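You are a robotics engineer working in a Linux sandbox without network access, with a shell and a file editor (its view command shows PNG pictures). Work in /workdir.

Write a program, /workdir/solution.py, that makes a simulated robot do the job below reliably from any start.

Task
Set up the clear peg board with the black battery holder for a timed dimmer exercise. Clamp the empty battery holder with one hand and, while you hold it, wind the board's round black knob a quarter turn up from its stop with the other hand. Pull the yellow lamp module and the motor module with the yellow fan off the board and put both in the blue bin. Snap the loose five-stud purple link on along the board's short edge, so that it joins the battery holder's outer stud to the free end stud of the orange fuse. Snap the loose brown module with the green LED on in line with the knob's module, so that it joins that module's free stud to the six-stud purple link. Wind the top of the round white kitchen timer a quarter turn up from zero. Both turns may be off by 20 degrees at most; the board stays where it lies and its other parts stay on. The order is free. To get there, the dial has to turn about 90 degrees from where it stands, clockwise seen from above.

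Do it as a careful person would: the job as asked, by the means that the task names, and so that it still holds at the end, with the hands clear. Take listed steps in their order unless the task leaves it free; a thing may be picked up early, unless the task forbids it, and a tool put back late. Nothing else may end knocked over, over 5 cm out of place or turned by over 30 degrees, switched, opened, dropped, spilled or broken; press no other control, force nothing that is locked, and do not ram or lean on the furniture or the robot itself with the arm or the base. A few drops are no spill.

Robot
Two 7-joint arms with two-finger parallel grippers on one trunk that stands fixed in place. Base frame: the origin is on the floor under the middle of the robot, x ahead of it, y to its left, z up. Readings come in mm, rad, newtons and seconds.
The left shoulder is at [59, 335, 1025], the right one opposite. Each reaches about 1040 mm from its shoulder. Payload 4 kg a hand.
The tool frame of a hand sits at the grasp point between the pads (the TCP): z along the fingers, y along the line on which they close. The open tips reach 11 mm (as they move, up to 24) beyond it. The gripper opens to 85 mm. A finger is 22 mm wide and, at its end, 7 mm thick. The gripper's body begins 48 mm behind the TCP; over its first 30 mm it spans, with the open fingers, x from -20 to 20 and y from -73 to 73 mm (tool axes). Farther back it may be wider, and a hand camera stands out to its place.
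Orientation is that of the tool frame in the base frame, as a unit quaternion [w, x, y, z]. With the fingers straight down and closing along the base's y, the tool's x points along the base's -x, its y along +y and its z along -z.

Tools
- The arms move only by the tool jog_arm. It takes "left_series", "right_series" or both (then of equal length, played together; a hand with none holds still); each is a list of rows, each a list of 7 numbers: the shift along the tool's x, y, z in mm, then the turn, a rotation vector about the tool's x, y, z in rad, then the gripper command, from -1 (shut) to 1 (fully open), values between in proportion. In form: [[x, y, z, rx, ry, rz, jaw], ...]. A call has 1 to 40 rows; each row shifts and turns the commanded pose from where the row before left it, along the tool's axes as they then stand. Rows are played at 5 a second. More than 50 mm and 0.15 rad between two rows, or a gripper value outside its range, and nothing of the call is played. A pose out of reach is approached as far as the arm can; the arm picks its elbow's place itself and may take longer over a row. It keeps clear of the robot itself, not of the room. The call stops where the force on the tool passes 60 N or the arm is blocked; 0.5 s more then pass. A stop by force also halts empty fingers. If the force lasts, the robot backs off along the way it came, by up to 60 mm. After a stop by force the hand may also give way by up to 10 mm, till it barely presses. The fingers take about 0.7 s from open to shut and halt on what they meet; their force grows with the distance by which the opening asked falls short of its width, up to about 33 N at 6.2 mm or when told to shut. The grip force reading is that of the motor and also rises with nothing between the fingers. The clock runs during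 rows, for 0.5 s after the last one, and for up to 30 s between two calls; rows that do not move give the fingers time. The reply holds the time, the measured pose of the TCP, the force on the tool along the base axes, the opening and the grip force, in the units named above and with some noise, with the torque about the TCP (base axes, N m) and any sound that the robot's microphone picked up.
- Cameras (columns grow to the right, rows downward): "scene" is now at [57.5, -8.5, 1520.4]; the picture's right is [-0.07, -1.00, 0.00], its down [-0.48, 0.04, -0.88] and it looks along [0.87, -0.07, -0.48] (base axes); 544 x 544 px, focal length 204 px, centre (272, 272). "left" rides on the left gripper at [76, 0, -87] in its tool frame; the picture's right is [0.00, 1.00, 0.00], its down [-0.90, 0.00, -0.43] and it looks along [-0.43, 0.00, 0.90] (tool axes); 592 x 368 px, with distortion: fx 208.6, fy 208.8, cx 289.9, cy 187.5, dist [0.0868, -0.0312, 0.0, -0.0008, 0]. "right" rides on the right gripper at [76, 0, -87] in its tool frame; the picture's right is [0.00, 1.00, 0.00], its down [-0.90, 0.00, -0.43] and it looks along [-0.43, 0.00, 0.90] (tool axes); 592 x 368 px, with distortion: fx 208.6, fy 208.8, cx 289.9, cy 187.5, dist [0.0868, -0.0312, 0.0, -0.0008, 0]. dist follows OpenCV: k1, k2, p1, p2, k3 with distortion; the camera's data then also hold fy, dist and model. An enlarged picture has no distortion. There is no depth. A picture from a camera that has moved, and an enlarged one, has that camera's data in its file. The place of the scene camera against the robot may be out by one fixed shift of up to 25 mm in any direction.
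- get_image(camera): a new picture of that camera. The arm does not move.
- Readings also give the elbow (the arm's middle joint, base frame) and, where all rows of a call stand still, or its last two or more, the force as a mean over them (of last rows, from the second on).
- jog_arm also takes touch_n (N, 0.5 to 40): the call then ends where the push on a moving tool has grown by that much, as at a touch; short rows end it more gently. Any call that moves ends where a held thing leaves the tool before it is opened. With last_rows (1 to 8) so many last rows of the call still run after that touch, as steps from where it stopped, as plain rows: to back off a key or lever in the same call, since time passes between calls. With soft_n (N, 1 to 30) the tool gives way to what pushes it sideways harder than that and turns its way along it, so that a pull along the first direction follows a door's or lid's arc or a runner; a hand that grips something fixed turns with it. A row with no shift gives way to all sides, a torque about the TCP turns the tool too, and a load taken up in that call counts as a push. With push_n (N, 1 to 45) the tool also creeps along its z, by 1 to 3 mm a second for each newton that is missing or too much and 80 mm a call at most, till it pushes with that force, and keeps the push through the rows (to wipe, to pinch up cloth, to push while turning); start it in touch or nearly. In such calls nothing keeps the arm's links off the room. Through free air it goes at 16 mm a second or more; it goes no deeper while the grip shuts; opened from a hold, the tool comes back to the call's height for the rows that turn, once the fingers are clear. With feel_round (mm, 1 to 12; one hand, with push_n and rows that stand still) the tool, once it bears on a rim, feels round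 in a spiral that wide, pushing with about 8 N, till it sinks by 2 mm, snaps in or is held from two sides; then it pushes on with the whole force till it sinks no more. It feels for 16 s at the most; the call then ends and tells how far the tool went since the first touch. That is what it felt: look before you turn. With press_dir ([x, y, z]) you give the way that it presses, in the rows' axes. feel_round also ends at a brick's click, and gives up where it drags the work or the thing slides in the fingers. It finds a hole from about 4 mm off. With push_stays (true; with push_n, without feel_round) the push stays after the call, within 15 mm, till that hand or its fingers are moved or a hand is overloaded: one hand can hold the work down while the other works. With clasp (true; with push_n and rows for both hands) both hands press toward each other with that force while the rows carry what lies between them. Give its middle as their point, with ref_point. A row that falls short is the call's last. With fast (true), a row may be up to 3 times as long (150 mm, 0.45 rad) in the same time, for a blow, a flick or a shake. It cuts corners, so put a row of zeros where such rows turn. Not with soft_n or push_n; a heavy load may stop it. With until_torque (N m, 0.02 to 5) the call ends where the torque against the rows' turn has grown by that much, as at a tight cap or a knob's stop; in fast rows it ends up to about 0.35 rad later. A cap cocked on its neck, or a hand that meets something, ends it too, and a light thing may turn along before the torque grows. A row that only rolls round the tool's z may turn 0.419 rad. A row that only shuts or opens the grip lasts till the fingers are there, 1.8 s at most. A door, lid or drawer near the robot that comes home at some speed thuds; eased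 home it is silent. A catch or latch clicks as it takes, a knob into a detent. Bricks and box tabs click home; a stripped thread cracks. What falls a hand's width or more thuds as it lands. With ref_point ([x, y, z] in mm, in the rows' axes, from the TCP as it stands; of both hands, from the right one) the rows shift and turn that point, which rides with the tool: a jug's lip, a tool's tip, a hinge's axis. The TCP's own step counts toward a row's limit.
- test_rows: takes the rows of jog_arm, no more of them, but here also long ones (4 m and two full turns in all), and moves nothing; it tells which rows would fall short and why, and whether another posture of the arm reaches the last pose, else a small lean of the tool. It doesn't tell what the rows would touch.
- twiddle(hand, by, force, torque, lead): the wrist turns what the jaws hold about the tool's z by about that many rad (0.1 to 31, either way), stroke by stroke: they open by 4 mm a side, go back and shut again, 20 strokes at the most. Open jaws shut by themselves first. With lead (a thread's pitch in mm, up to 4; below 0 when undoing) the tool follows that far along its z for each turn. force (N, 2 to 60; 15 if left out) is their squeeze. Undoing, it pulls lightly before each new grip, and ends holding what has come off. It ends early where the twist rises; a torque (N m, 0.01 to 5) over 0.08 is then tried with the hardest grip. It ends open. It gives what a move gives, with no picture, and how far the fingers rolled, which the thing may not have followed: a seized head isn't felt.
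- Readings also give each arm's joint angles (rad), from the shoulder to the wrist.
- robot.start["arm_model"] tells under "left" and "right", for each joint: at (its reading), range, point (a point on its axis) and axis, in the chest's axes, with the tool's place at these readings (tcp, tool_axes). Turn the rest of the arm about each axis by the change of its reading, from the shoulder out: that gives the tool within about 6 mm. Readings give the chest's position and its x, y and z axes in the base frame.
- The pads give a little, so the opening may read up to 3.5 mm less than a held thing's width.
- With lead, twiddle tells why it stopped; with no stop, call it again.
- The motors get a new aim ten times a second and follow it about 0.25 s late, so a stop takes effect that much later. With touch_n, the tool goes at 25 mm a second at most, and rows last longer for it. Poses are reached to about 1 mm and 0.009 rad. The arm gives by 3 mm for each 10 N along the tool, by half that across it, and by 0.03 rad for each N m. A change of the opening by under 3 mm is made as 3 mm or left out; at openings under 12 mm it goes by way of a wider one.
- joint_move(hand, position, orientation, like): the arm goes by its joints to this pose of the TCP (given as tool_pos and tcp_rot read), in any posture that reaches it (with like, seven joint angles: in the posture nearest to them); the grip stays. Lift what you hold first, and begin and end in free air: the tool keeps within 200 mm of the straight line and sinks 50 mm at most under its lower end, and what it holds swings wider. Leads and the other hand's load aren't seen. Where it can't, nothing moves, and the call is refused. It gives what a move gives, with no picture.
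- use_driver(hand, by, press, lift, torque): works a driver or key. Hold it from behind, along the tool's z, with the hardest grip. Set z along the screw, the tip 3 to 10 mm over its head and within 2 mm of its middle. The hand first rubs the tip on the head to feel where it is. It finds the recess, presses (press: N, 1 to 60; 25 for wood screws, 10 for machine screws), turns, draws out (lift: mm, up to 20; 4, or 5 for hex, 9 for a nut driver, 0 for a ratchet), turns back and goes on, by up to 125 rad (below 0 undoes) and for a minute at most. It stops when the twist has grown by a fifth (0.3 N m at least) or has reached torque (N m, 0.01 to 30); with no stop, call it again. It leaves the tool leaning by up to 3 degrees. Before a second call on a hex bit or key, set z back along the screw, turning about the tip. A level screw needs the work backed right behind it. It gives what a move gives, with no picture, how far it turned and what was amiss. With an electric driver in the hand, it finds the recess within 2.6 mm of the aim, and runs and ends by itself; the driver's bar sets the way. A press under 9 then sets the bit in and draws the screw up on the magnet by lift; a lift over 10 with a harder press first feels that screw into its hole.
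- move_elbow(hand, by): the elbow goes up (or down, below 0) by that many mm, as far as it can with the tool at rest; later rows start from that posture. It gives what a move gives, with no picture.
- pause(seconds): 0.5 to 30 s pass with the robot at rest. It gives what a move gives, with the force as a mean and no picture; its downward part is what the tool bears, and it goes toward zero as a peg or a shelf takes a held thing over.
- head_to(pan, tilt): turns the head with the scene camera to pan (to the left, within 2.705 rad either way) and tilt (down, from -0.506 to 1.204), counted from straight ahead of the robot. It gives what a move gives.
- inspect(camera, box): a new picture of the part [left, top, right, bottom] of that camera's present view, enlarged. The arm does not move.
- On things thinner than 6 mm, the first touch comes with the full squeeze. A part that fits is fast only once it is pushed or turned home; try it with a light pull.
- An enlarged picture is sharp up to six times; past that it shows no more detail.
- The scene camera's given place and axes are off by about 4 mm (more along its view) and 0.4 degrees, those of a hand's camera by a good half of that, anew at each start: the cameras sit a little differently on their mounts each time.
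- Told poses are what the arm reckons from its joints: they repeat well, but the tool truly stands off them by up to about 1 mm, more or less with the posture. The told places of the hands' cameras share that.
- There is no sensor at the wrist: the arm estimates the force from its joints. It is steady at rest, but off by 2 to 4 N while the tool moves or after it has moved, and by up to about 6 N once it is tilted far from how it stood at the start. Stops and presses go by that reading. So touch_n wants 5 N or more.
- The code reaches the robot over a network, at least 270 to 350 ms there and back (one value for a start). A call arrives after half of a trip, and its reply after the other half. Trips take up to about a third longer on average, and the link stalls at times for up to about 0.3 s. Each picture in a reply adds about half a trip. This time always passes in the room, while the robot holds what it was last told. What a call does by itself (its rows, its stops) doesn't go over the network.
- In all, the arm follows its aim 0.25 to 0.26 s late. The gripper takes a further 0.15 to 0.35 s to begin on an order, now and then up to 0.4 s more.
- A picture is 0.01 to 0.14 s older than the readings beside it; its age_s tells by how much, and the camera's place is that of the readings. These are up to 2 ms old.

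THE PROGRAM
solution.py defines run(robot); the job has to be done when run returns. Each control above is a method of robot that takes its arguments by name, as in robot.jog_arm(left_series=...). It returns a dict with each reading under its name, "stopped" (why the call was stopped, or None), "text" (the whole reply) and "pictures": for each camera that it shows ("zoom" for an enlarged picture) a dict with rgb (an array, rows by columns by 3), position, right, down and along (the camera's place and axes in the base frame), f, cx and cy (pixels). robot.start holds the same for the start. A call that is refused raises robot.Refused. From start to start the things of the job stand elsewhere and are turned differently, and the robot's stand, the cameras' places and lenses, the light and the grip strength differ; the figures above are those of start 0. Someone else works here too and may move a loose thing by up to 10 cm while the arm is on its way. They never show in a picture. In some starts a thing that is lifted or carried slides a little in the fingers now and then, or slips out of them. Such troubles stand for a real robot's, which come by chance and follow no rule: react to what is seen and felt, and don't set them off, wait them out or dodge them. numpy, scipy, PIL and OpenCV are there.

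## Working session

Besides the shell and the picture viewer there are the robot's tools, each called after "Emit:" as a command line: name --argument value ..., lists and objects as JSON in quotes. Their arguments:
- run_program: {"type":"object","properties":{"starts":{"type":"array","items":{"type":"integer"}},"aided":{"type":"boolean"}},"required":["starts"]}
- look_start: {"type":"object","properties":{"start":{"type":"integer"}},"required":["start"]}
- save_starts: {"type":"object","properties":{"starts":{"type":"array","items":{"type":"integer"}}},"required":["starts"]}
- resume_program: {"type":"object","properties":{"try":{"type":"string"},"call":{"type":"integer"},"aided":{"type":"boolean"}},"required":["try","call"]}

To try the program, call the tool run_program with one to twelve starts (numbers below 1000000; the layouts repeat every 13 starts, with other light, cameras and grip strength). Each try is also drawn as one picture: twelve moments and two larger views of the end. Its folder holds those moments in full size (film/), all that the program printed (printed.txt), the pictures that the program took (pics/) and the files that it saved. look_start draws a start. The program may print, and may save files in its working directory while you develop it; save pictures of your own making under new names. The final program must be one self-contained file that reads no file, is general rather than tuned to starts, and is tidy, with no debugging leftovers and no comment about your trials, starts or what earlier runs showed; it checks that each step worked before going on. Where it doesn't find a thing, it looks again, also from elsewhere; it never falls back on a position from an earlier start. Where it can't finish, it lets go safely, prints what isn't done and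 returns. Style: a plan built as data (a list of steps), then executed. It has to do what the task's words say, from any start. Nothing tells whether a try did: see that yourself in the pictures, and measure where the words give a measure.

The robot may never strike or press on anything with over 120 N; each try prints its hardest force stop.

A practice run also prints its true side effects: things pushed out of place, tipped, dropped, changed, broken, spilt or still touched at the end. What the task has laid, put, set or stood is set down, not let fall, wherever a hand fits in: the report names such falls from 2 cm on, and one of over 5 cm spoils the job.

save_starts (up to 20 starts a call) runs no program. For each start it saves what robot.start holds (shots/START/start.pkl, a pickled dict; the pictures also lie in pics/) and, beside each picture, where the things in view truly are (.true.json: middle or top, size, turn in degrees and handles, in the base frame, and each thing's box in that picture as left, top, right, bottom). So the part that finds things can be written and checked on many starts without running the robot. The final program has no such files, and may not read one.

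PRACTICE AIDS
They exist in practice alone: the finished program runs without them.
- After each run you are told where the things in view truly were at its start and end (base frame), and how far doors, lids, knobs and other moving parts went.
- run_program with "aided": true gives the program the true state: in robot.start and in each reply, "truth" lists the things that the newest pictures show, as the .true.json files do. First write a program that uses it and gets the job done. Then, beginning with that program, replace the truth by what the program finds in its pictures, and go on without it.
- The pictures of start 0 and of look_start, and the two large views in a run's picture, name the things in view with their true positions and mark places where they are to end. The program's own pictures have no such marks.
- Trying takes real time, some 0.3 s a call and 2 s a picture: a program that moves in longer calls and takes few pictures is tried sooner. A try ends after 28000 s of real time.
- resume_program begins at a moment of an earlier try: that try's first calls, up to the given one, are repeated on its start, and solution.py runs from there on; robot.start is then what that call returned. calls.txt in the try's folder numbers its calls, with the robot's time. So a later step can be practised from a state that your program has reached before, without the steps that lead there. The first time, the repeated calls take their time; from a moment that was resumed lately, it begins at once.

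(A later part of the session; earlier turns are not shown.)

View /tmp/all.png

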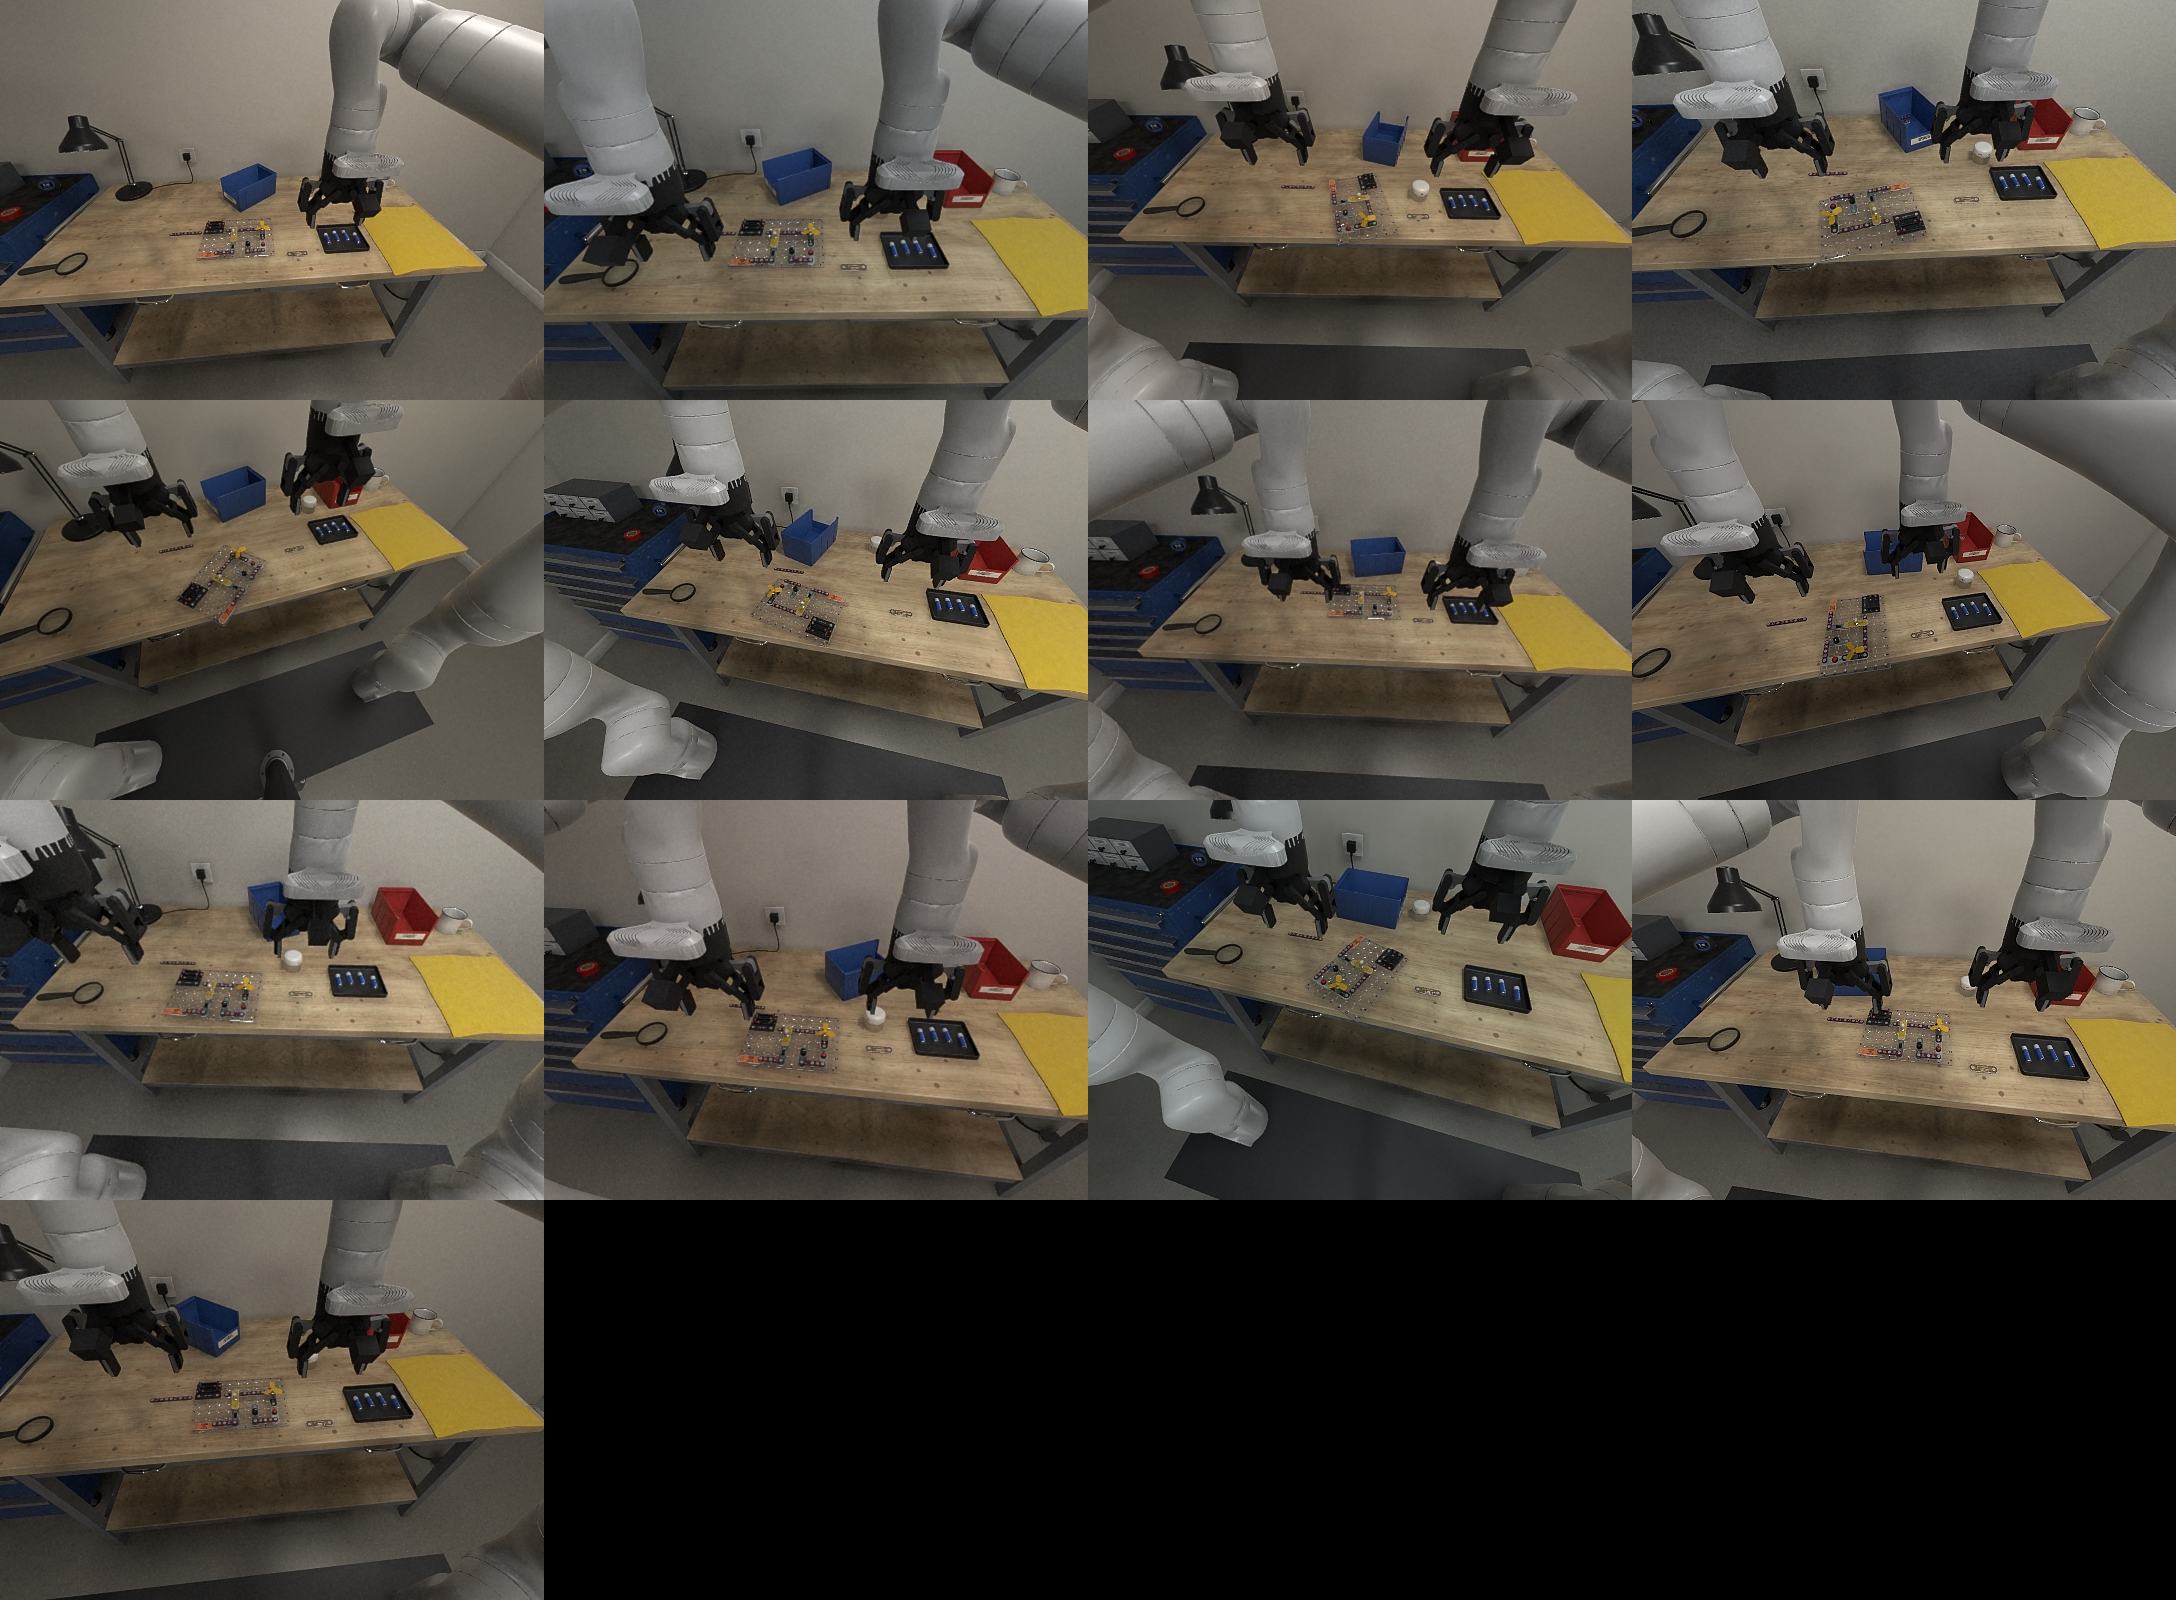

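```bash
mkdir -p /workdir/dev; cd /workdir; cat > dev/base.py <<'EOF'
import numpy as np, pickle, math
from scipy.spatial.transform import Rotation as Rot
from PIL import Image

def q2R(q): return Rot.from_quat([q[1],q[2],q[3],q[0]]).as_matrix()
def R2q(R):
    q=Rot.from_matrix(R).as_quat(); return [float(q[3]),float(q[0]),float(q[1]),float(q[2])]
DOWN=np.diag([-1.,1.,-1.])
def down(yaw,pitch=0):
    return Rot.from_euler('z',yaw,degrees=True).as_matrix()@DOWN@Rot.from_euler('y',pitch,degrees=True).as_matrix()
class Bot:
    def __init__(s,robot):
        s.r=robot; s.last=robot.start; s.jaw={'left':1.,'right':1.}; s.n=0
    def pose(s,h): return np.array(s.last[h+'_tool_pos'],float),q2R(s.last[h+'_tcp_rot'])
    def rows(s,h,p,R,step=45,rstep=0.14,jaw=None):
        p0,R0=s.pose(h)
        rv=Rot.from_matrix(R0.T@R).as_rotvec()
        n=max(1,int(np.ceil(max(np.linalg.norm(p-p0)/step,np.linalg.norm(rv)/rstep))))
        if jaw is not None: s.jaw[h]=jaw
        out=[];Rc=R0
        for i in range(n):
            d=Rc.T@((p-p0)/n)
            out.append([*map(float,d),*map(float,rv/n),s.jaw[h]])
            Rc=Rc@Rot.from_rotvec(rv/n).as_matrix()
        return out
    def move(s,h,p,R,step=45,jaw=None,**k):
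        rows=s.rows(h,np.array(p,float),R,step,jaw=jaw)
        for i in range(0,len(rows),40):
            s.last=s.r.jog_arm(**{h+'_series':rows[i:i+40]},**k)
            if s.last['stopped']: break
        print('move',h,np.round(p,1),'->',s.last[h+'_tool_pos'],s.last['stopped'],s.last[h+'_contact_force'],s.last[h+'_joint angles'],list(s.last['pictures']))
        return s.last
    def save(s,pic,name):
        Image.fromarray(pic['rgb']).save(name+'.png'); pickle.dump(pic,open(name+'.pkl','wb'))
EOF
cat dev/base.py > solution.py; cat >> solution.py <<'EOF'
def run(robot):
    b=Bot(robot)
    print(robot.start.keys())
    print([m for m in dir(robot) if not m.startswith('_')])
    r=robot.inspect(camera='scene',box=[170,280,320,380]); print(r['text']); print(r.keys()); b.save(r['pictures']['zoom'],'z_scene')
    # camera straight down over the board
    def look(h,c,yaw,name,boxes=[]):
        R=down(yaw,25.5)
        p=np.array(c,float)-R@np.array([76,0,-87.])
        r=b.move(h,p,R)
        print(r['text'])
        r=robot.get_image(camera=h); b.save(r['pictures'][h],name); print(r['pictures'][h]['along'])
        for i,bx in enumerate(boxes):
            r=robot.inspect(camera=h,box=bx); b.save(r['pictures']['zoom'],name+'_z%d'%i); print({k:(v if k!='rgb' else v.shape) for k,v in r['pictures']['zoom'].items()})
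            print(r.get('truth'))
    look('right',[690,70,1150],0,'board',[[150,40,430,240],[150,40,290,140],[290,40,430,140],[150,140,290,240],[290,140,430,240]])
    look('right',[580,-150,1080],0,'led',[[230,100,350,190]])
    look('right',[800,-258,1130],0,'timer',[[230,100,350,210]])
    b.move('right',[450,-300,1200],down(0))
    look('left',[720,280,1100],0,'link',[[190,100,390,210]])
EOF
```

```text
(no output)
```

Emit:
run_program --starts '[0]' --aided true

```text
start 0: the program ran to its end; ended at 20 s after 18 calls; force stops 0; side effects: none; picture: runs/002_start0/film.png
truly, at the start (base frame, mm): battery holder middle [688.0, 168.0, 915.0], turned -90.0 degrees; dimmer knob middle [583.0, 28.0, 924.0], turned to 0.0 degrees (shut 0.0, open 270.0); lamp module middle [639.0, 84.0, 928.0], turned -90.0 degrees; spares bin middle [911.0, 25.0, 962.0], turned -141.0 degrees; fan motor middle [639.0, -28.0, 929.0], turned -90.0 degrees; practice board middle [639.0, 70.0, 904.0], turned -90.0 degrees; dial middle [775.0, -258.0, 948.0], turned to 0.0 degrees (shut 0.0, open 355.0); green led module middle [539.0, -150.0, 906.0], turned 0.0 degrees; magnifying glass middle [548.0, 680.0, 909.0], turned -80.0 degrees; medium link middle [555.0, 0.0, 917.0], turned -90.0 degrees; fan key middle [583.0, -28.0, 920.0], slid to -0.0 (shut 0.0, open 3.0); battery middle [595.0, -278.0, 911.0], turned 0.0 degrees; push key module middle [583.0, -28.0, 911.0], turned -90.0 degrees; fan middle [639.0, -28.0, 950.0], turned to -0.0 degrees (shut 0.0, open 360.0)
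truly, at the end (base frame, mm): battery holder middle [688.0, 168.0, 915.0], turned -90.0 degrees; dimmer knob middle [583.0, 28.0, 924.0], turned to 0.0 degrees (shut 0.0, open 270.0); lamp module middle [639.0, 84.0, 928.0], turned -90.0 degrees; spares bin middle [911.0, 25.0, 962.0], turned -141.0 degrees; fan motor middle [639.0, -28.0, 929.0], turned -90.0 degrees; practice board middle [639.0, 70.0, 904.0], turned -90.0 degrees; dial middle [775.0, -258.0, 948.0], turned to 0.0 degrees (shut 0.0, open 355.0); five-stud link middle [669.0, 280.0, 905.0], turned 0.0 degrees; fuse module middle [555.0, 168.0, 910.0], turned -90.0 degrees; left side bench drawer middle [646.0, 354.0, 778.0], slid to 0.0 (shut 0.0, open 415.0); front bay spring middle [688.0, 142.0, 920.0], slid to -0.0 (shut 0.0, open 3.0); medium link middle [555.0, 112.0, 917.0], turned -90.0 degrees; magnifying glass middle [548.0, 680.0, 909.0], turned -80.0 degrees; battery middle [595.0, -278.0, 911.0], turned 0.0 degrees; battery middle [604.0, -316.0, 911.0], turned 2.0 degrees; battery tray middle [597.0, -335.0, 910.0], turned 0.0 degrees
truly, parts that move: dimmer knob turns from 0 (shut) to 270 (open) degrees: 0 at the start, 0 to 0 on the way, 0 at the end; dial turns from 0 (shut) to 355 (open) degrees: 0 at the start, 0 to 0 on the way, 0 at the end; fan key slides from 0 (shut) to 3 (open) mm: -0 at the start, -0 to -0 on the way, -0 at the end; fan turns from 0 (shut) to 360 (open) degrees: -0 at the start, -0 to -0 on the way, -0 at the end; lamp switch slides from 0 (shut) to 6 (open) mm: 0 at the start, 0 to 0 on the way, 0 at the end; back bay spring slides from 0 (shut) to 3 (open) mm: -0 at the start, -0 to -0 on the way, -0 at the end; left side bench drawer slides from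 0 (shut) to 415 (open) mm: 0 at the start, 0 to 0 on the way, 0 at the end; front bay spring slides from 0 (shut) to 3 (open) mm: -0 at the start, -0 to -0 on the way, -0 at the end
b': (373, 592, 3)}
[{'name': 'battery holder', 'centre': [688.0, 168.0, 915.0], 'size': [78.0, 63.0, 21.0], 'yaw': -90.0, 'tilt': 0, 'foot_top_z': [905.0, 926.0]}, {'name': 'dimmer knob', 'centre': [583.0, 28.0, 924.0], 'handles': [[583.0, 28.0, 925.0]], 'moves': 'turns', 'axis': [0.0, 0.0, -1.0], 'pivot': [583.0, 28.0, 912.0], 'now': 0.0, 'shut_open': [0.0, 270.0]}, {'name': 'lamp module', 'centre': [639.0, 84.0, 928.0], 'size': [22.0, 78.0, 33.0], 'yaw': -90.0, 'tilt': 0, 'foot_top_z': [912.0, 945.0]}, {'name': 'spares bin', 'centre': [911.0, 25.0, 962.0], 'size': [150.0, 235.0, 125.0], 'yaw': -141.0, 'tilt': 0, 'foot_top_z': [900.0, 1025.0], 'handles': [[839.0, 114.0, 965.0]]}, {'name': 'fan motor', 'centre': [639.0, -28.0, 929.0], 'size': [22.0, 78.0, 34.0], 'yaw': -90.0, 'tilt': 0, 'foot_top_z': [912.0, 946.0]}, {'name': 'practice board', 'centre': [639.0, 70.0, 904.0], 'size': [279.0, 195.0, 7.0], 'yaw': -90.0, 'tilt': 0, 'foot_top_z': [900.0, 907.0]}, {'name': 'dial', 'centre': [775.0, -258.0, 948.0], 'moves': 'turns', 'axis': [0.0, 0.0, -1.0], 'pivot': [775.0, -258.0, 939.0], 'now': 0.0, 'shut_open': [0.0, 355.0]}, {'name': 'five-stud link', 'centre': [669.0, 280.0, 905.0], 'size': [13.0, 126.0, 10.0], 'yaw': 0.0, 'tilt': 0, 'foot_top_z': [900.0, 910.0]}, {'name': 'back bay spring', 'centre': [707.0, 194.0, 920.0], 'moves': 'slides', 'axis': [0.0, 1.0, 0.0], 'now': -0.0, 'shut_open': [0.0, 3.0]}, {'name': 'fuse module', 'centre': [555.0, 168.0, 910.0], 'size': [78.0, 22.0, 10.0], 'yaw': -90.0, 'tilt': 0, 'foot_top_z': [905.0, 915.0]}, {'name': 'left side bench drawer', 'centre': [646.0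, 354.0, 778.0], 'handles': [[464.0, 354.0, 798.0]], 'moves': 'slides', 'axis': [-1.0, 0.0, 0.0], 'now': 0.0, 'shut_open': [0.0, 415.0]}, {'name': 'front bay spring', 'centre': [688.0, 142.0, 920.0], 'moves': 'slides', 'axis': [0.0, -1.0, 0.0], 'now': -0.0, 'shut_open': [0.0, 3.0]}, {'name': 'medium link', 'centre': [555.0, 112.0, 917.0], 'size': [70.0, 13.0, 10.0], 'yaw': -90.0, 'tilt': 0, 'foot_top_z': [912.0, 922.0]}, {'name': 'magnifying glass', 'centre': [548.0, 680.0, 909.0], 'size': [190.0, 83.0, 18.0], 'yaw': -80.0, 'tilt': 0, 'foot_top_z': [900.0, 918.0], 'handles': [[540.0, 727.0, 909.0]]}, {'name': 'battery', 'centre': [595.0, -278.0, 911.0], 'size': [50.0, 14.0, 14.0], 'yaw': 0.0, 'tilt': 0, 'foot_top_z': [904.0, 918.0]}, {'name': 'battery', 'centre': [604.0, -316.0, 911.0], 'size': [50.0, 14.0, 14.0], 'yaw': 2.0, 'tilt': 0, 'foot_top_z': [904.0, 918.0]}]
```

```bash
cd /workdir; ls -R runs/002_start0 | head -80; grep -v "^\[{" runs/002_start0/printed.txt | cut -c1-400 | head -120; cat runs/002_start0/calls.txt
```

```text
runs/002_start0:
board.pkl
board.png
board_z0.pkl
board_z0.png
board_z1.pkl
board_z1.png
board_z2.pkl
board_z2.png
board_z3.pkl
board_z3.png
board_z4.pkl
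board_z4.png
calls.txt
film
film.png
led.pkl
led.png
led_z0.pkl
led_z0.png
link.pkl
link.png
link_z0.pkl
link_z0.png
pics
printed.txt
solution.py
timer.pkl
timer.png
timer_z0.pkl
timer_z0.png
z_scene.pkl
z_scene.png

runs/002_start0/film:
00_0s.png
01_0s.png
02_5s.png
03_5s.png
04_5s.png
05_11s.png
06_11s.png
07_19s.png
08_19s.png
09_19s.png
10_20s.png
11_20s.png

runs/002_start0/pics:
000_left.json
000_left.png
000_right.json
000_right.png
000_scene.json
000_scene.png
001_zoom.json
001_zoom.png
003_right.json
003_right.png
004_zoom.json
004_zoom.png
005_zoom.json
005_zoom.png
006_zoom.json
006_zoom.png
008_zoom.json
008_zoom.png
009_zoom.json
009_zoom.png
011_right.json
011_right.png
012_zoom.json
012_zoom.png
015_right.json
015_right.png
016_zoom.json
016_zoom.png
020_left.json
020_left.png
021_zoom.json
dict_keys(['stopped', 'text', 'time', 'left_tool_pos', 'left_tcp_rot', 'left_contact_force', 'left_wrist_torque', 'left_width', 'left_gripper_force', 'left_joint angles', 'left_elbow', 'right_tool_pos', 'right_tcp_rot', 'right_contact_force', 'right_wrist_torque', 'right_width', 'right_gripper_force', 'right_joint angles', 'right_elbow', 'chest position', 'chest axes', 'head pan, tilt', 'truth', '
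['Refused', 'start']
3.63 times; it has an f, cx and cy of its own
dict_keys(['stopped', 'text', '3.63 times; it has an f, cx and cy of its own', 'truth', 'pictures'])
move right [ 721.1   70.  1038.8] -> [485.3, -74.1, 1168.0] None [-0.6, -1.2, 0.8] [0.461, 0.621, -0.084, 0.607, -0.042, 2.054, 2.595] []
time: 2.7
left_tool_pos: [305.5, 578.9, 1215.7]
left_tcp_rot: [0.0, 0.0, 1.0, -0.001]
left_contact_force: [-1.7, -0.4, 0.4]
left_wrist_torque: [0.17, -0.21, 0.17]
left_width: 85.2
left_gripper_force: 0.0
left_joint angles: [-0.241, 0.113, 0.667, 1.213, -0.073, 1.84, -2.257]
left_elbow: [107.8, 349.0, 1442.0]
right_tool_pos: [485.3, -74.1, 1168.0]
right_tcp_rot: [-0.082, -0.002, 0.997, 0.001]
right_contact_force: [-0.6, -1.2, 0.8]
right_wrist_torque: [0.19, -0.22, 0.09]
right_width: 85.2
right_gripper_force: 0.0
right_joint angles: [0.461, 0.621, -0.084, 0.607, -0.042, 2.054, 2.595]
right_elbow: [282.0, -226.0, 1366.9]
right hand out of reach, approached as far as the arm can: row 5 (row 5: joint 6 at its end (1 is at the shoulder); short by 16.0 mm and 0.017 rad)
right joints allow a turn about the tool's z of: [5.76, -0.524]
chest position: [-0.0, -0.3, 1024.7]
chest axes: [[1.0, 0.0, 0.0], [0.0, 1.0, 0.0], [0.0, 0.0, 1.0]]
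head pan, tilt: [-0.075, 0.504]
[ 0.2764  0.0031 -0.9611]
{'position': array([ 424.5,  -75.7, 1265.7]), 'right': array([-7.0e-04,  1.0e+00,  3.2e-03]), 'down': array([ 9.610e-01, -3.000e-04,  2.769e-01]), 'along': array([ 0.2769,  0.0033, -0.9609]), 'f': 399.8, 'cx': 295.3, 'cy': 273.2, 'age_s': 0.051, 'rgb': (373, 592, 3)}
{'position': array([ 424.6,  -75.7, 1265.6]), 'right': array([-7.0e-04,  1.0e+00,  3.2e-03]), 'down': array([ 9.610e-01, -2.000e-04,  2.768e-01]), 'along': array([ 0.2768,  0.0032, -0.961 ]), 'f': 804.6, 'cx': 556.1, 'cy': 549.9, 'age_s': 0.03, 'rgb': (373, 592, 3)}
{'position': array([ 424.6,  -75.7, 1265.6]), 'right': array([-7.0e-04,  1.0e+00,  3.1e-03]), 'down': array([ 9.610e-01, -2.000e-04,  2.767e-01]), 'along': array([ 0.2767,  0.0032, -0.961 ]), 'f': 805.4, 'cx': 33.7, 'cy': 550.4, 'age_s': 0.052, 'rgb': (373, 592, 3)}
{'position': array([ 424.6,  -75.7, 1265.6]), 'right': array([-7.0e-04,  1.0e+00,  3.2e-03]), 'down': array([ 9.610e-01, -2.000e-04,  2.767e-01]), 'along': array([ 0.2767,  0.0032, -0.961 ]), 'f': 783.6, 'cx': 550.2, 'cy': 177.3, 'age_s': 0.027, 'rgb': (373, 592, 3)}
{'position': array([ 424.6,  -75.7, 1265.6]), 'right': array([-7.0e-04,  1.0e+00,  3.2e-03]), 'down': array([ 9.610e-01, -2.000e-04,  2.767e-01]), 'along': array([ 0.2767,  0.0032, -0.961 ]), 'f': 783.6, 'cx': 40.3, 'cy': 177.3, 'age_s': 0.04, 'rgb': (373, 592, 3)}
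move right [ 611.1 -150.   968.8] -> [574.6, -129.7, 1025.4] None [-0.5, -0.1, 1.3] [0.283, 0.958, -0.103, 0.463, -0.056, 2.058, 2.766] []
time: 8.7
left_tool_pos: [305.6, 578.8, 1215.7]
left_tcp_rot: [0.0, 0.0, 1.0, -0.001]
left_contact_force: [-1.3, -0.1, -0.4]
left_wrist_torque: [0.11, -0.22, 0.09]
left_width: 85.2
left_gripper_force: 0.0
left_joint angles: [-0.241, 0.112, 0.667, 1.213, -0.073, 1.84, -2.257]
left_elbow: [107.8, 349.0, 1442.0]
right_tool_pos: [574.6, -129.7, 1025.4]
right_tcp_rot: [-0.18, 0.001, 0.984, 0.005]
right_contact_force: [-0.5, -0.1, 1.3]
right_wrist_torque: [0.21, -0.04, 0.06]
right_width: 85.2
right_gripper_force: 0.1
right_joint angles: [0.283, 0.958, -0.103, 0.463, -0.056, 2.058, 2.766]
right_elbow: [391.9, -239.0, 1266.8]
right hand out of reach, approached as far as the arm can: row 5 (row 5: joint 6 at its end (1 is at the shoulder); short by 30.0 mm and 0.035 rad)
right joints allow a turn about the tool's z of: [5.934, -0.349]
chest position: [-0.0, -0.3, 1024.7]
chest axes: [[1.0, 0.0, 0.0], [0.0, 1.0, 0.0], [0.0, 0.0, 1.0]]
head pan, tilt: [-0.075, 0.504]
[ 0.0845  0.0075 -0.9964]
{'position': array([ 533.8, -131.1, 1133.2]), 'right': array([0.006 , 1.    , 0.0082]), 'down': array([ 0.9964, -0.0066,  0.0851]), 'along': array([ 0.0851,  0.0076, -0.9964]), 'f': 877.7, 'cx': 295.3, 'cy': 362.6, 'age_s': 0.045, 'rgb': (373, 592, 3)}
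move right [ 831.1 -258.  1018.8] -> [578.5, -131.2, 1025.7] None [-1.3, -0.3, 1.9] [0.278, 0.96, -0.103, 0.457, -0.056, 2.053, 2.772] []
time: 11.1
left_tool_pos: [305.5, 578.8, 1215.7]
left_tcp_rot: [0.0, 0.0, 1.0, -0.001]
left_contact_force: [-1.4, -0.2, -0.4]
left_wrist_torque: [0.13, -0.24, 0.13]
left_width: 85.2
left_gripper_force: 0.0
left_joint angles: [-0.241, 0.113, 0.667, 1.213, -0.073, 1.84, -2.257]
left_elbow: [107.8, 349.0, 1442.0]
right_tool_pos: [578.5, -131.2, 1025.7]
right_tcp_rot: [-0.174, 0.001, 0.985, 0.009]
right_contact_force: [-1.3, -0.3, 1.9]
right_wrist_torque: [0.16, -0.21, 0.16]
right_width: 85.2
right_gripper_force: 0.1
right_joint angles: [0.278, 0.96, -0.103, 0.457, -0.056, 2.053, 2.772]
right_elbow: [393.0, -241.2, 1267.1]
right hand out of reach, approached as far as the arm can: row 1 (row 1: joint 6 at its end (1 is at the shoulder); short by 36.0 mm and 0.017 rad)
right joints allow a turn about the tool's z of: [5.934, -0.349]
chest position: [-0.0, -0.3, 1024.7]
chest axes: [[1.0, 0.0, 0.0], [0.0, 1.0, 0.0], [0.0, 0.0, 1.0]]
head pan, tilt: [-0.075, 0.504]
[ 0.0948  0.0154 -0.9954]
{'position': array([ 537.2, -133.6, 1133. ]), 'right': array([0.0064, 0.9999, 0.0158]), 'down': array([ 0.9955, -0.0079,  0.0948]), 'along': array([ 0.0949,  0.0152, -0.9954]), 'f': 716.2, 'cx': 295.4, 'cy': 295.9, 'age_s': 0.031, 'rgb': (373, 592, 3)}
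move right [ 450 -300 1200] -> [449.3, -300.2, 1200.9] None [0.6, -1.1, 0.2] [-0.042, 0.209, -0.166, 1.129, 0.04, 1.806, 3.032] []
move left [751.1 280.  988.8] -> [595.6, 383.2, 1066.5] None [-0.2, -0.6, 0.4] [-0.098, 0.85, -0.045, 0.527, 0.061, 2.047, -3.06] []
time: 19.0
left_tool_pos: [595.6, 383.2, 1066.5]
left_tcp_rot: [-0.141, 0.0, 0.99, 0.001]
left_contact_force: [-0.2, -0.6, 0.4]
left_wrist_torque: [0.12, -0.1, 0.07]
left_width: 85.2
left_gripper_force: 0.0
left_joint angles: [-0.098, 0.85, -0.045, 0.527, 0.061, 2.047, -3.06]
left_elbow: [374.0, 366.0, 1303.0]
left hand out of reach, approached as far as the arm can: row 9 (row 9: joint 6, 7 at its end (1 is at the shoulder); short by 23.0 mm and 0.017 rad)
right_tool_pos: [449.6, -299.9, 1201.2]
right_tcp_rot: [0.002, 0.0, 1.0, -0.002]
right_contact_force: [0.5, -1.5, 1.1]
right_wrist_torque: [0.26, 0.08, 0.15]
right_width: 85.2
right_gripper_force: 0.0
right_joint angles: [-0.044, 0.208, -0.166, 1.129, 0.038, 1.805, 3.032]
right_elbow: [146.0, -338.8, 1436.9]
left joints allow a turn about the tool's z of: [6.109, 0.0]
chest position: [-0.0, -0.3, 1024.7]
chest axes: [[1.0, 0.0, 0.0], [0.0, 1.0, 0.0], [0.0, 0.0, 1.0]]
head pan, tilt: [-0.075, 0.504]
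[ 0.1609  0.0013 -0.987 ]
{'position': array([ 548.3,  382. , 1170.6]), 'right': array([0.0014, 1.    , 0.0015]), 'down': array([ 0.987 , -0.0017,  0.1608]), 'along': array([ 0.1608,  0.0013, -0.987 ]), 'f': 628.8, 'cx': 295.2, 'cy': 282.6, 'age_s': 0.043, 'rgb': (373, 592, 3)}
1 0.2 s inspect
2 2.7 s jog_arm
3 3.0 s get_image
4 3.7 s inspect
5 4.4 s inspect
6 5.1 s inspect
7 5.8 s inspect
8 6.5 s inspect
9 8.7 s jog_arm
10 9.0 s get_image
11 9.7 s inspect
12 11.1 s jog_arm
13 11.4 s get_image
14 12.1 s inspect
15 14.8 s jog_arm
16 19.0 s jog_arm
17 19.4 s get_image
18 20.0 s inspect
```

View /workdir/runs/002_start0/film.png

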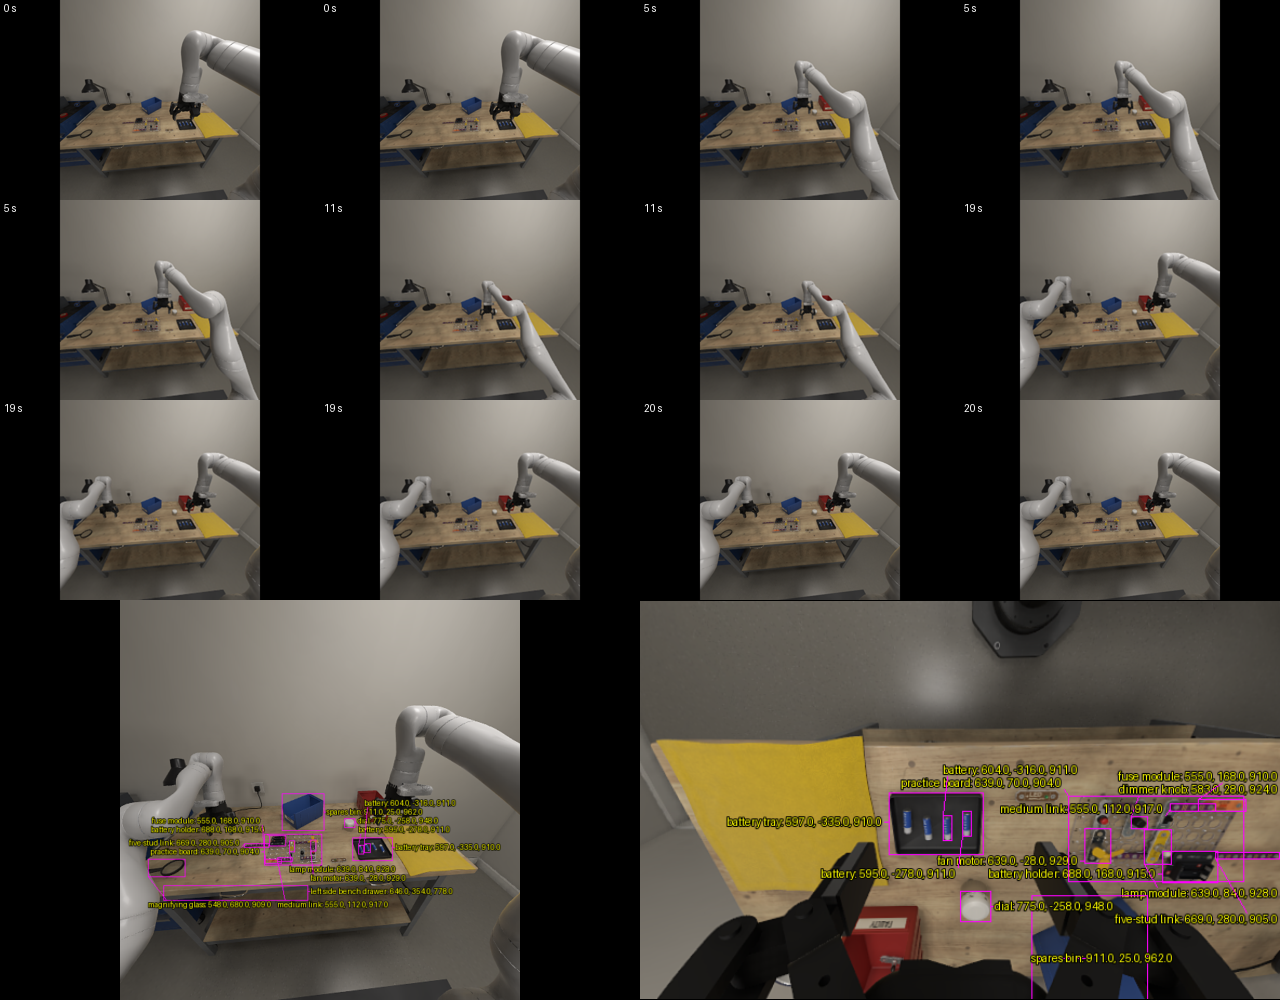

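```bash
cd /workdir; cat > dev/mont.py <<'EOF'
import sys
from PIL import Image
def mont(files,cols,out,scale=1):
    ims=[Image.open(f).convert('RGB') for f in files]
    w=max(i.width for i in ims);h=max(i.height for i in ims)
    rows=(len(ims)+cols-1)//cols
    W=Image.new('RGB',(w*cols,h*rows))
    for k,i in enumerate(ims): W.paste(i,((k%cols)*w,(k//cols)*h))
    if scale!=1: W=W.resize((int(W.width*scale),int(W.height*scale)),Image.LANCZOS)
    W.save(out)
if __name__=='__main__':
    mont(sys.argv[3:],int(sys.argv[1]),'/tmp/m.png',float(sys.argv[2]))
EOF
cd runs/002_start0; python3 ../../dev/mont.py 2 1 z_scene.png board.png led.png led_z0.png timer.png link.png
```

```text
(no output)
```

View /tmp/m.png

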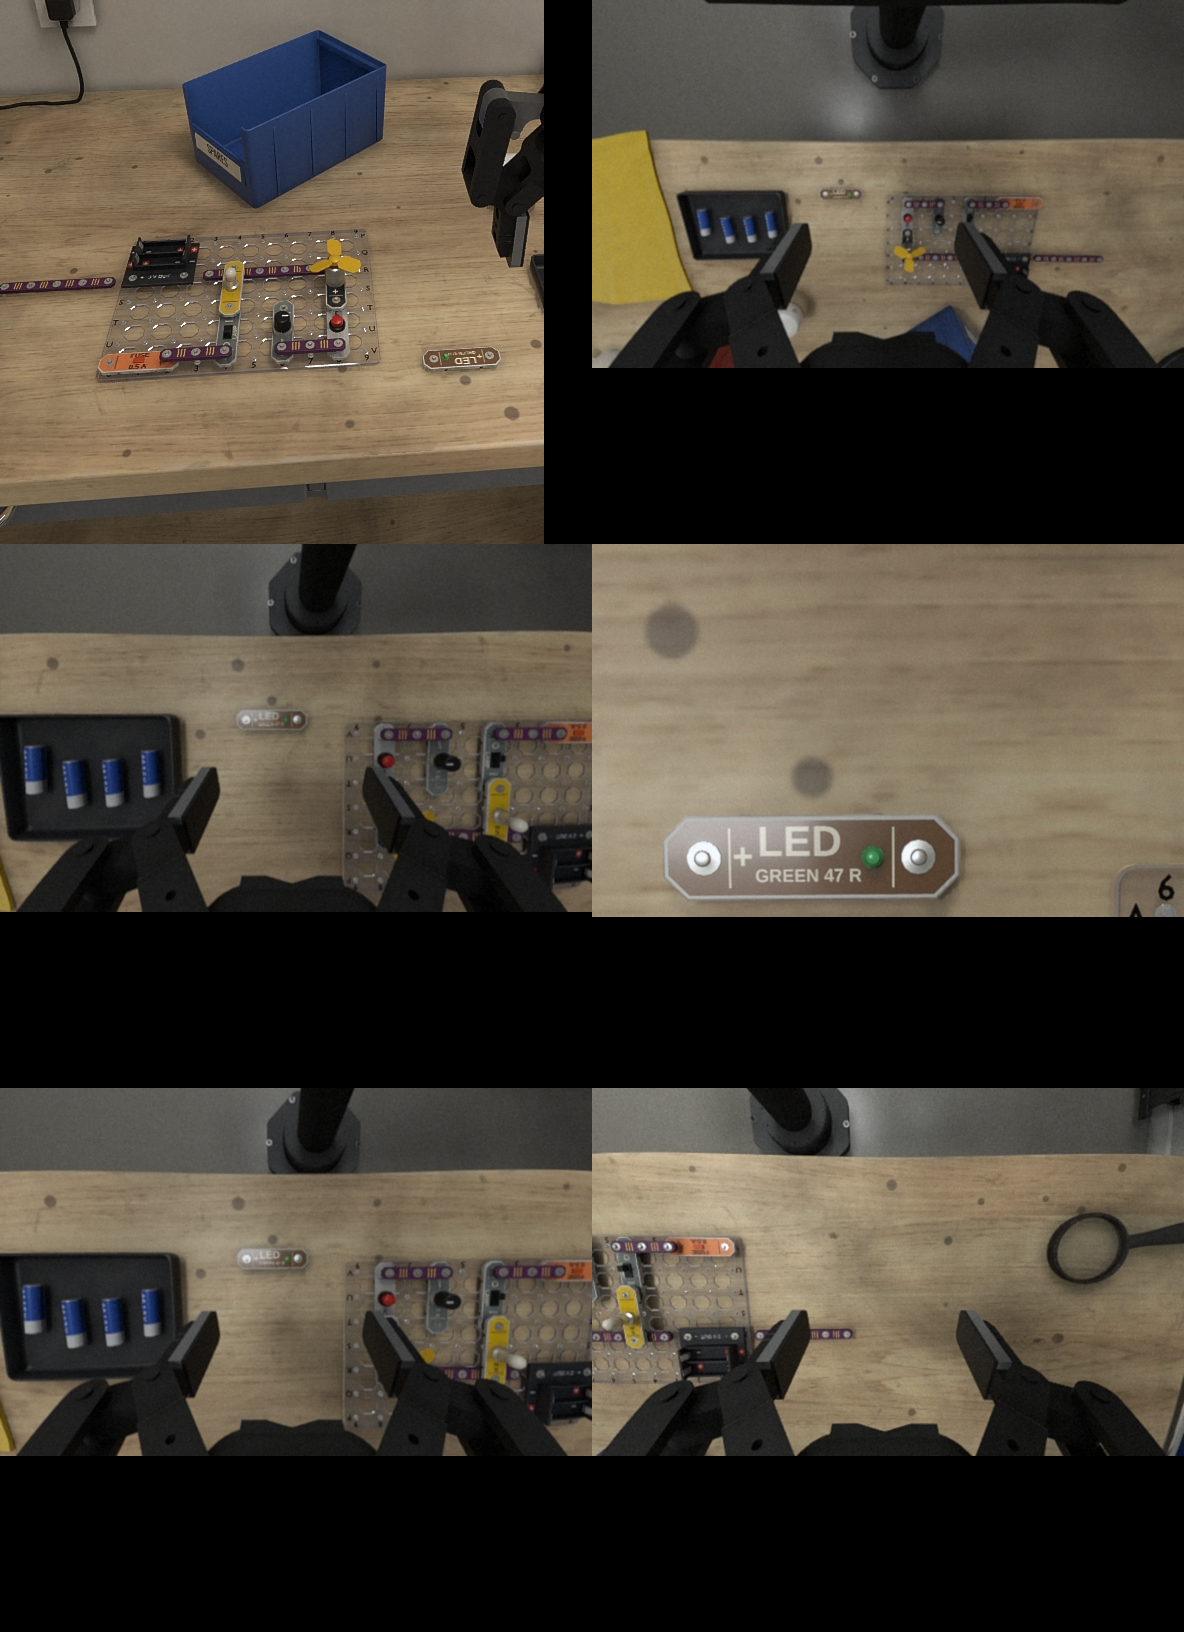

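```bash
cd /workdir; cat > dev/kin0.py <<'EOF'
import numpy as np, pickle
from scipy.spatial.transform import Rotation as Rot
def rod(a,t):
    K=np.array([[0,-a[2],a[1]],[a[2],0,-a[0]],[-a[1],a[0],0]])
    return np.eye(3)+np.sin(t)*K+(1-np.cos(t))*K@K
class Arm:
    def __init__(s,start,h):
        m=start['arm_model'][h]; c=np.array(start['chest position'])
        s.q0=np.array(m['at']); s.lim=np.array(m['range']); s.P=np.array(m['point'])+c
        s.A=np.array(m['axis']); s.A/=np.linalg.norm(s.A,axis=1)[:,None]
        s.tcp=np.array(m['tcp'])+c; s.R0=np.array(m['tool_axes']).T
    def fk(s,q):
        R=np.eye(3);t=np.zeros(3);P=[];A=[]
        for i in range(7):
            P.append(R@s.P[i]+t);A.append(R@s.A[i])
            Ri=rod(s.A[i],q[i]-s.q0[i]); t=t+R@(s.P[i]-Ri@s.P[i]); R=R@Ri
        return R@s.tcp+t,R@s.R0,np.array(P),np.array(A)
if __name__=='__main__':
    np.set_printoptions(precision=2,suppress=True)
    for k in [0,1,5]:
        st=pickle.load(open(f'shots/{k}/start.pkl','rb'))
        for h in ['left','right']:
            a=Arm(st,h); p,R,P,A=a.fk(np.zeros(7)); print(k,h,p,'\n',R,'\n',np.c_[P,A]); print(st[h+'_joint angles'])
    st=pickle.load(open(f'shots/0/start.pkl','rb'))
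    a=Arm(st,'right'); print(a.fk([0.283, 0.958, -0.103, 0.463, -0.056, 2.058, 2.766])[0],[574.6, -129.7, 1025.4])
    a=Arm(st,'left'); print(a.fk([-0.098, 0.85, -0.045, 0.527, 0.061, 2.047, -3.06])[0],[595.6, 383.2, 1066.5])
EOF
python3 dev/kin0.py
```

```text
0 left [  59.94  328.23 2069.26] 
 [[-1. -0.  0.]
 [ 0. -1. -0.]
 [ 0. -0.  1.]] 
 [[  60.    329.7   896.3     0.      0.     -1.  ]
 [  59.98  335.06 1024.7     0.      1.      0.  ]
 [  60.03  341.49 1235.04    0.     -0.      1.  ]
 [  60.04  335.09 1445.42    0.      1.     -0.  ]
 [  60.01  328.7  1653.79    0.      0.      1.  ]
 [  59.99  328.62 1759.76    0.      1.      0.  ]
 [  60.    328.31 1927.26    0.     -0.      1.  ]]
[-0.241, 0.113, 0.667, 1.213, -0.073, 1.84, -2.257]
0 right [  59.9  -329.13 2069.29] 
 [[-1.  0.  0.]
 [-0. -1. -0.]
 [ 0. -0.  1.]] 
 [[  60.   -330.3   896.3     0.      0.      1.  ]
 [  60.02 -335.63 1024.7    -0.      1.      0.  ]
 [  60.04 -342.04 1235.04    0.     -0.     -1.  ]
 [  59.99 -335.67 1445.47   -0.      1.      0.  ]
 [  60.   -329.31 1653.84   -0.      0.     -1.  ]
 [  59.99 -329.17 1759.79   -0.      1.      0.  ]
 [  59.95 -329.04 1927.29   -0.      0.     -1.  ]]
[0.527, 0.072, -0.007, 1.131, -0.002, 1.939, 2.611]
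1 left [  60.11  328.68 2069.32] 
 [[-1.  0. -0.]
 [-0. -1.  0.]
 [-0.  0.  1.]] 
 [[  60.1   330.1   896.3     0.      0.     -1.  ]
 [  60.1   335.48 1024.7     0.      1.      0.  ]
 [  60.09  341.82 1235.03   -0.     -0.      1.  ]
 [  60.12  335.41 1445.43   -0.      1.     -0.  ]
 [  60.11  329.06 1653.85   -0.      0.      1.  ]
 [  60.13  328.9  1759.82   -0.      1.     -0.  ]
 [  60.15  328.72 1927.22   -0.      0.      1.  ]]
[0.956, -0.047, 0.461, 1.356, 0.021, 1.827, 2.651]
1 right [  60.01 -328.61 2069.34] 
 [[-1.  0. -0.]
 [-0. -1. -0.]
 [-0. -0.  1.]] 
 [[  60.1  -329.9   896.3     0.      0.      1.  ]
 [  60.04 -335.28 1024.7    -0.      1.      0.  ]
 [  60.07 -341.67 1235.05    0.     -0.     -1.  ]
 [  60.07 -335.23 1445.43   -0.      1.      0.  ]
 [  60.05 -328.92 1653.85    0.      0.     -1.  ]
 [  60.04 -328.74 1759.84    0.      1.     -0.  ]
 [  60.04 -328.57 1927.24    0.      0.     -1.  ]]
[0.559, 0.15, -0.072, 1.15, 0.01, 1.843, 2.515]
5 left [  59.86  328.65 2069.54] 
 [[-1.  0. -0.]
 [-0. -1.  0.]
 [-0.  0.  1.]] 
 [[  59.9   330.    896.5     0.      0.     -1.  ]
 [  59.92  335.4  1024.9    -0.      1.      0.  ]
 [  59.87  341.76 1235.32   -0.      0.      1.  ]
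 [  59.87  335.4  1445.71   -0.      1.      0.  ]
 [  59.94  329.   1654.15   -0.     -0.      1.  ]
 [  59.89  328.83 1760.04   -0.      1.     -0.  ]
 [  59.87  328.64 1927.44   -0.      0.      1.  ]]
[0.887, -0.016, 0.412, 1.223, 0.005, 1.93, 2.667]
5 right [  59.91 -328.76 2069.51] 
 [[-1. -0.  0.]
 [ 0. -1. -0.]
 [ 0. -0.  1.]] 
 [[  59.9  -330.    896.5     0.      0.      1.  ]
 [  59.85 -335.38 1024.9     0.      1.      0.  ]
 [  59.86 -341.79 1235.24    0.      0.     -1.  ]
 [  59.93 -335.35 1445.62    0.      1.     -0.  ]
 [  59.92 -329.01 1654.08    0.     -0.     -1.  ]
 [  59.84 -328.79 1760.01    0.      1.      0.  ]
 [  59.9  -328.68 1927.51   -0.      0.     -1.  ]]
[0.555, 0.147, -0.072, 1.152, 0.01, 1.843, 2.519]
[ 574.14 -129.27 1025.81] [574.6, -129.7, 1025.4]
[ 595.34  383.17 1066.3 ] [595.6, 383.2, 1066.5]
```

```bash
cd /workdir; cat dev/base.py > solution.py; cat >> solution.py <<'EOF'
def project(pic,P):
    d=np.array(P,float)-pic['position']
    x,y,z=d@pic['right'],d@pic['down'],d@pic['along']
    x/=z;y/=z
    if 'dist' in pic:
        k1,k2,p1,p2,k3=pic['dist']; r2=x*x+y*y; g=1+k1*r2+k2*r2*r2+k3*r2**3
        x,y=x*g+2*p1*x*y+p2*(r2+2*x*x),y*g+p1*(r2+2*y*y)+2*p2*x*y
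    return pic['cx']+pic['f']*x,pic['cy']+pic.get('fy',pic['f'])*y
def run(robot):
    b=Bot(robot)
    def zoom(cam,pic,P,name,k=6):
        u,v=project(pic,P); H,W=pic['rgb'].shape[:2]
        w,h=W/k/2,H/k/2
        u=min(max(u,w),W-w); v=min(max(v,h),H-h)
        r=robot.inspect(camera=cam,box=[u-w,v-h,u+w,v+h]); b.save(r['pictures']['zoom'],name); print(name,r['text'])
    def get(cam,name):
        p=robot.get_image(camera=cam)['pictures'][cam]; b.save(p,name); return p
    b.move('right',[450,-400,1150],down(0))
    p=get('scene','sc')
    zoom('scene',p,[639,70,910],'sc_board')
    zoom('scene',p,[775,-258,930],'sc_timer')
    zoom('scene',p,[911,25,960],'sc_bin')
    b.move('right',[640,-258,1030],down(0,-15))
    p=get('right','timer'); zoom('right',p,[775,-258,935],'timer_z')
    b.move('right',[600,20,1020],down(0))
    p=get('right','b0')
    for n,P in dict(knob=[583,28,920],fan=[639,-28,930],lamp=[639,84,925],hold=[688,168,915],fuse=[555,168,912]).items(): zoom('right',p,P,'b0_'+n,5)
    p=get('scene','sc1'); zoom('scene',p,[600,20,1120],'sc_grip',2.5)
    b.move('right',[600,20,1020],down(90))
    p=get('right','b1')
    for n,P in dict(knob=[583,28,920],fan=[639,-28,930],lamp=[639,84,925],hold=[688,168,915]).items(): zoom('right',p,P,'b1_'+n,5)
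    p=get('scene','sc2'); zoom('scene',p,[600,20,1120],'sc_grip2',2.5)
    b.move('right',[500,-300,1100],down(0))
    b.move('left',[500,400,1100],down(0))
    b.move('left',[680,230,1000],down(0),jaw=-1)
    p=get('left','l0')
    for n,P in dict(link=[669,280,905],hold=[688,168,915],fuse=[555,168,912],lamp=[639,84,925]).items(): zoom('left',p,P,'l0_'+n,3)
EOF
```

```text
(no output)
```

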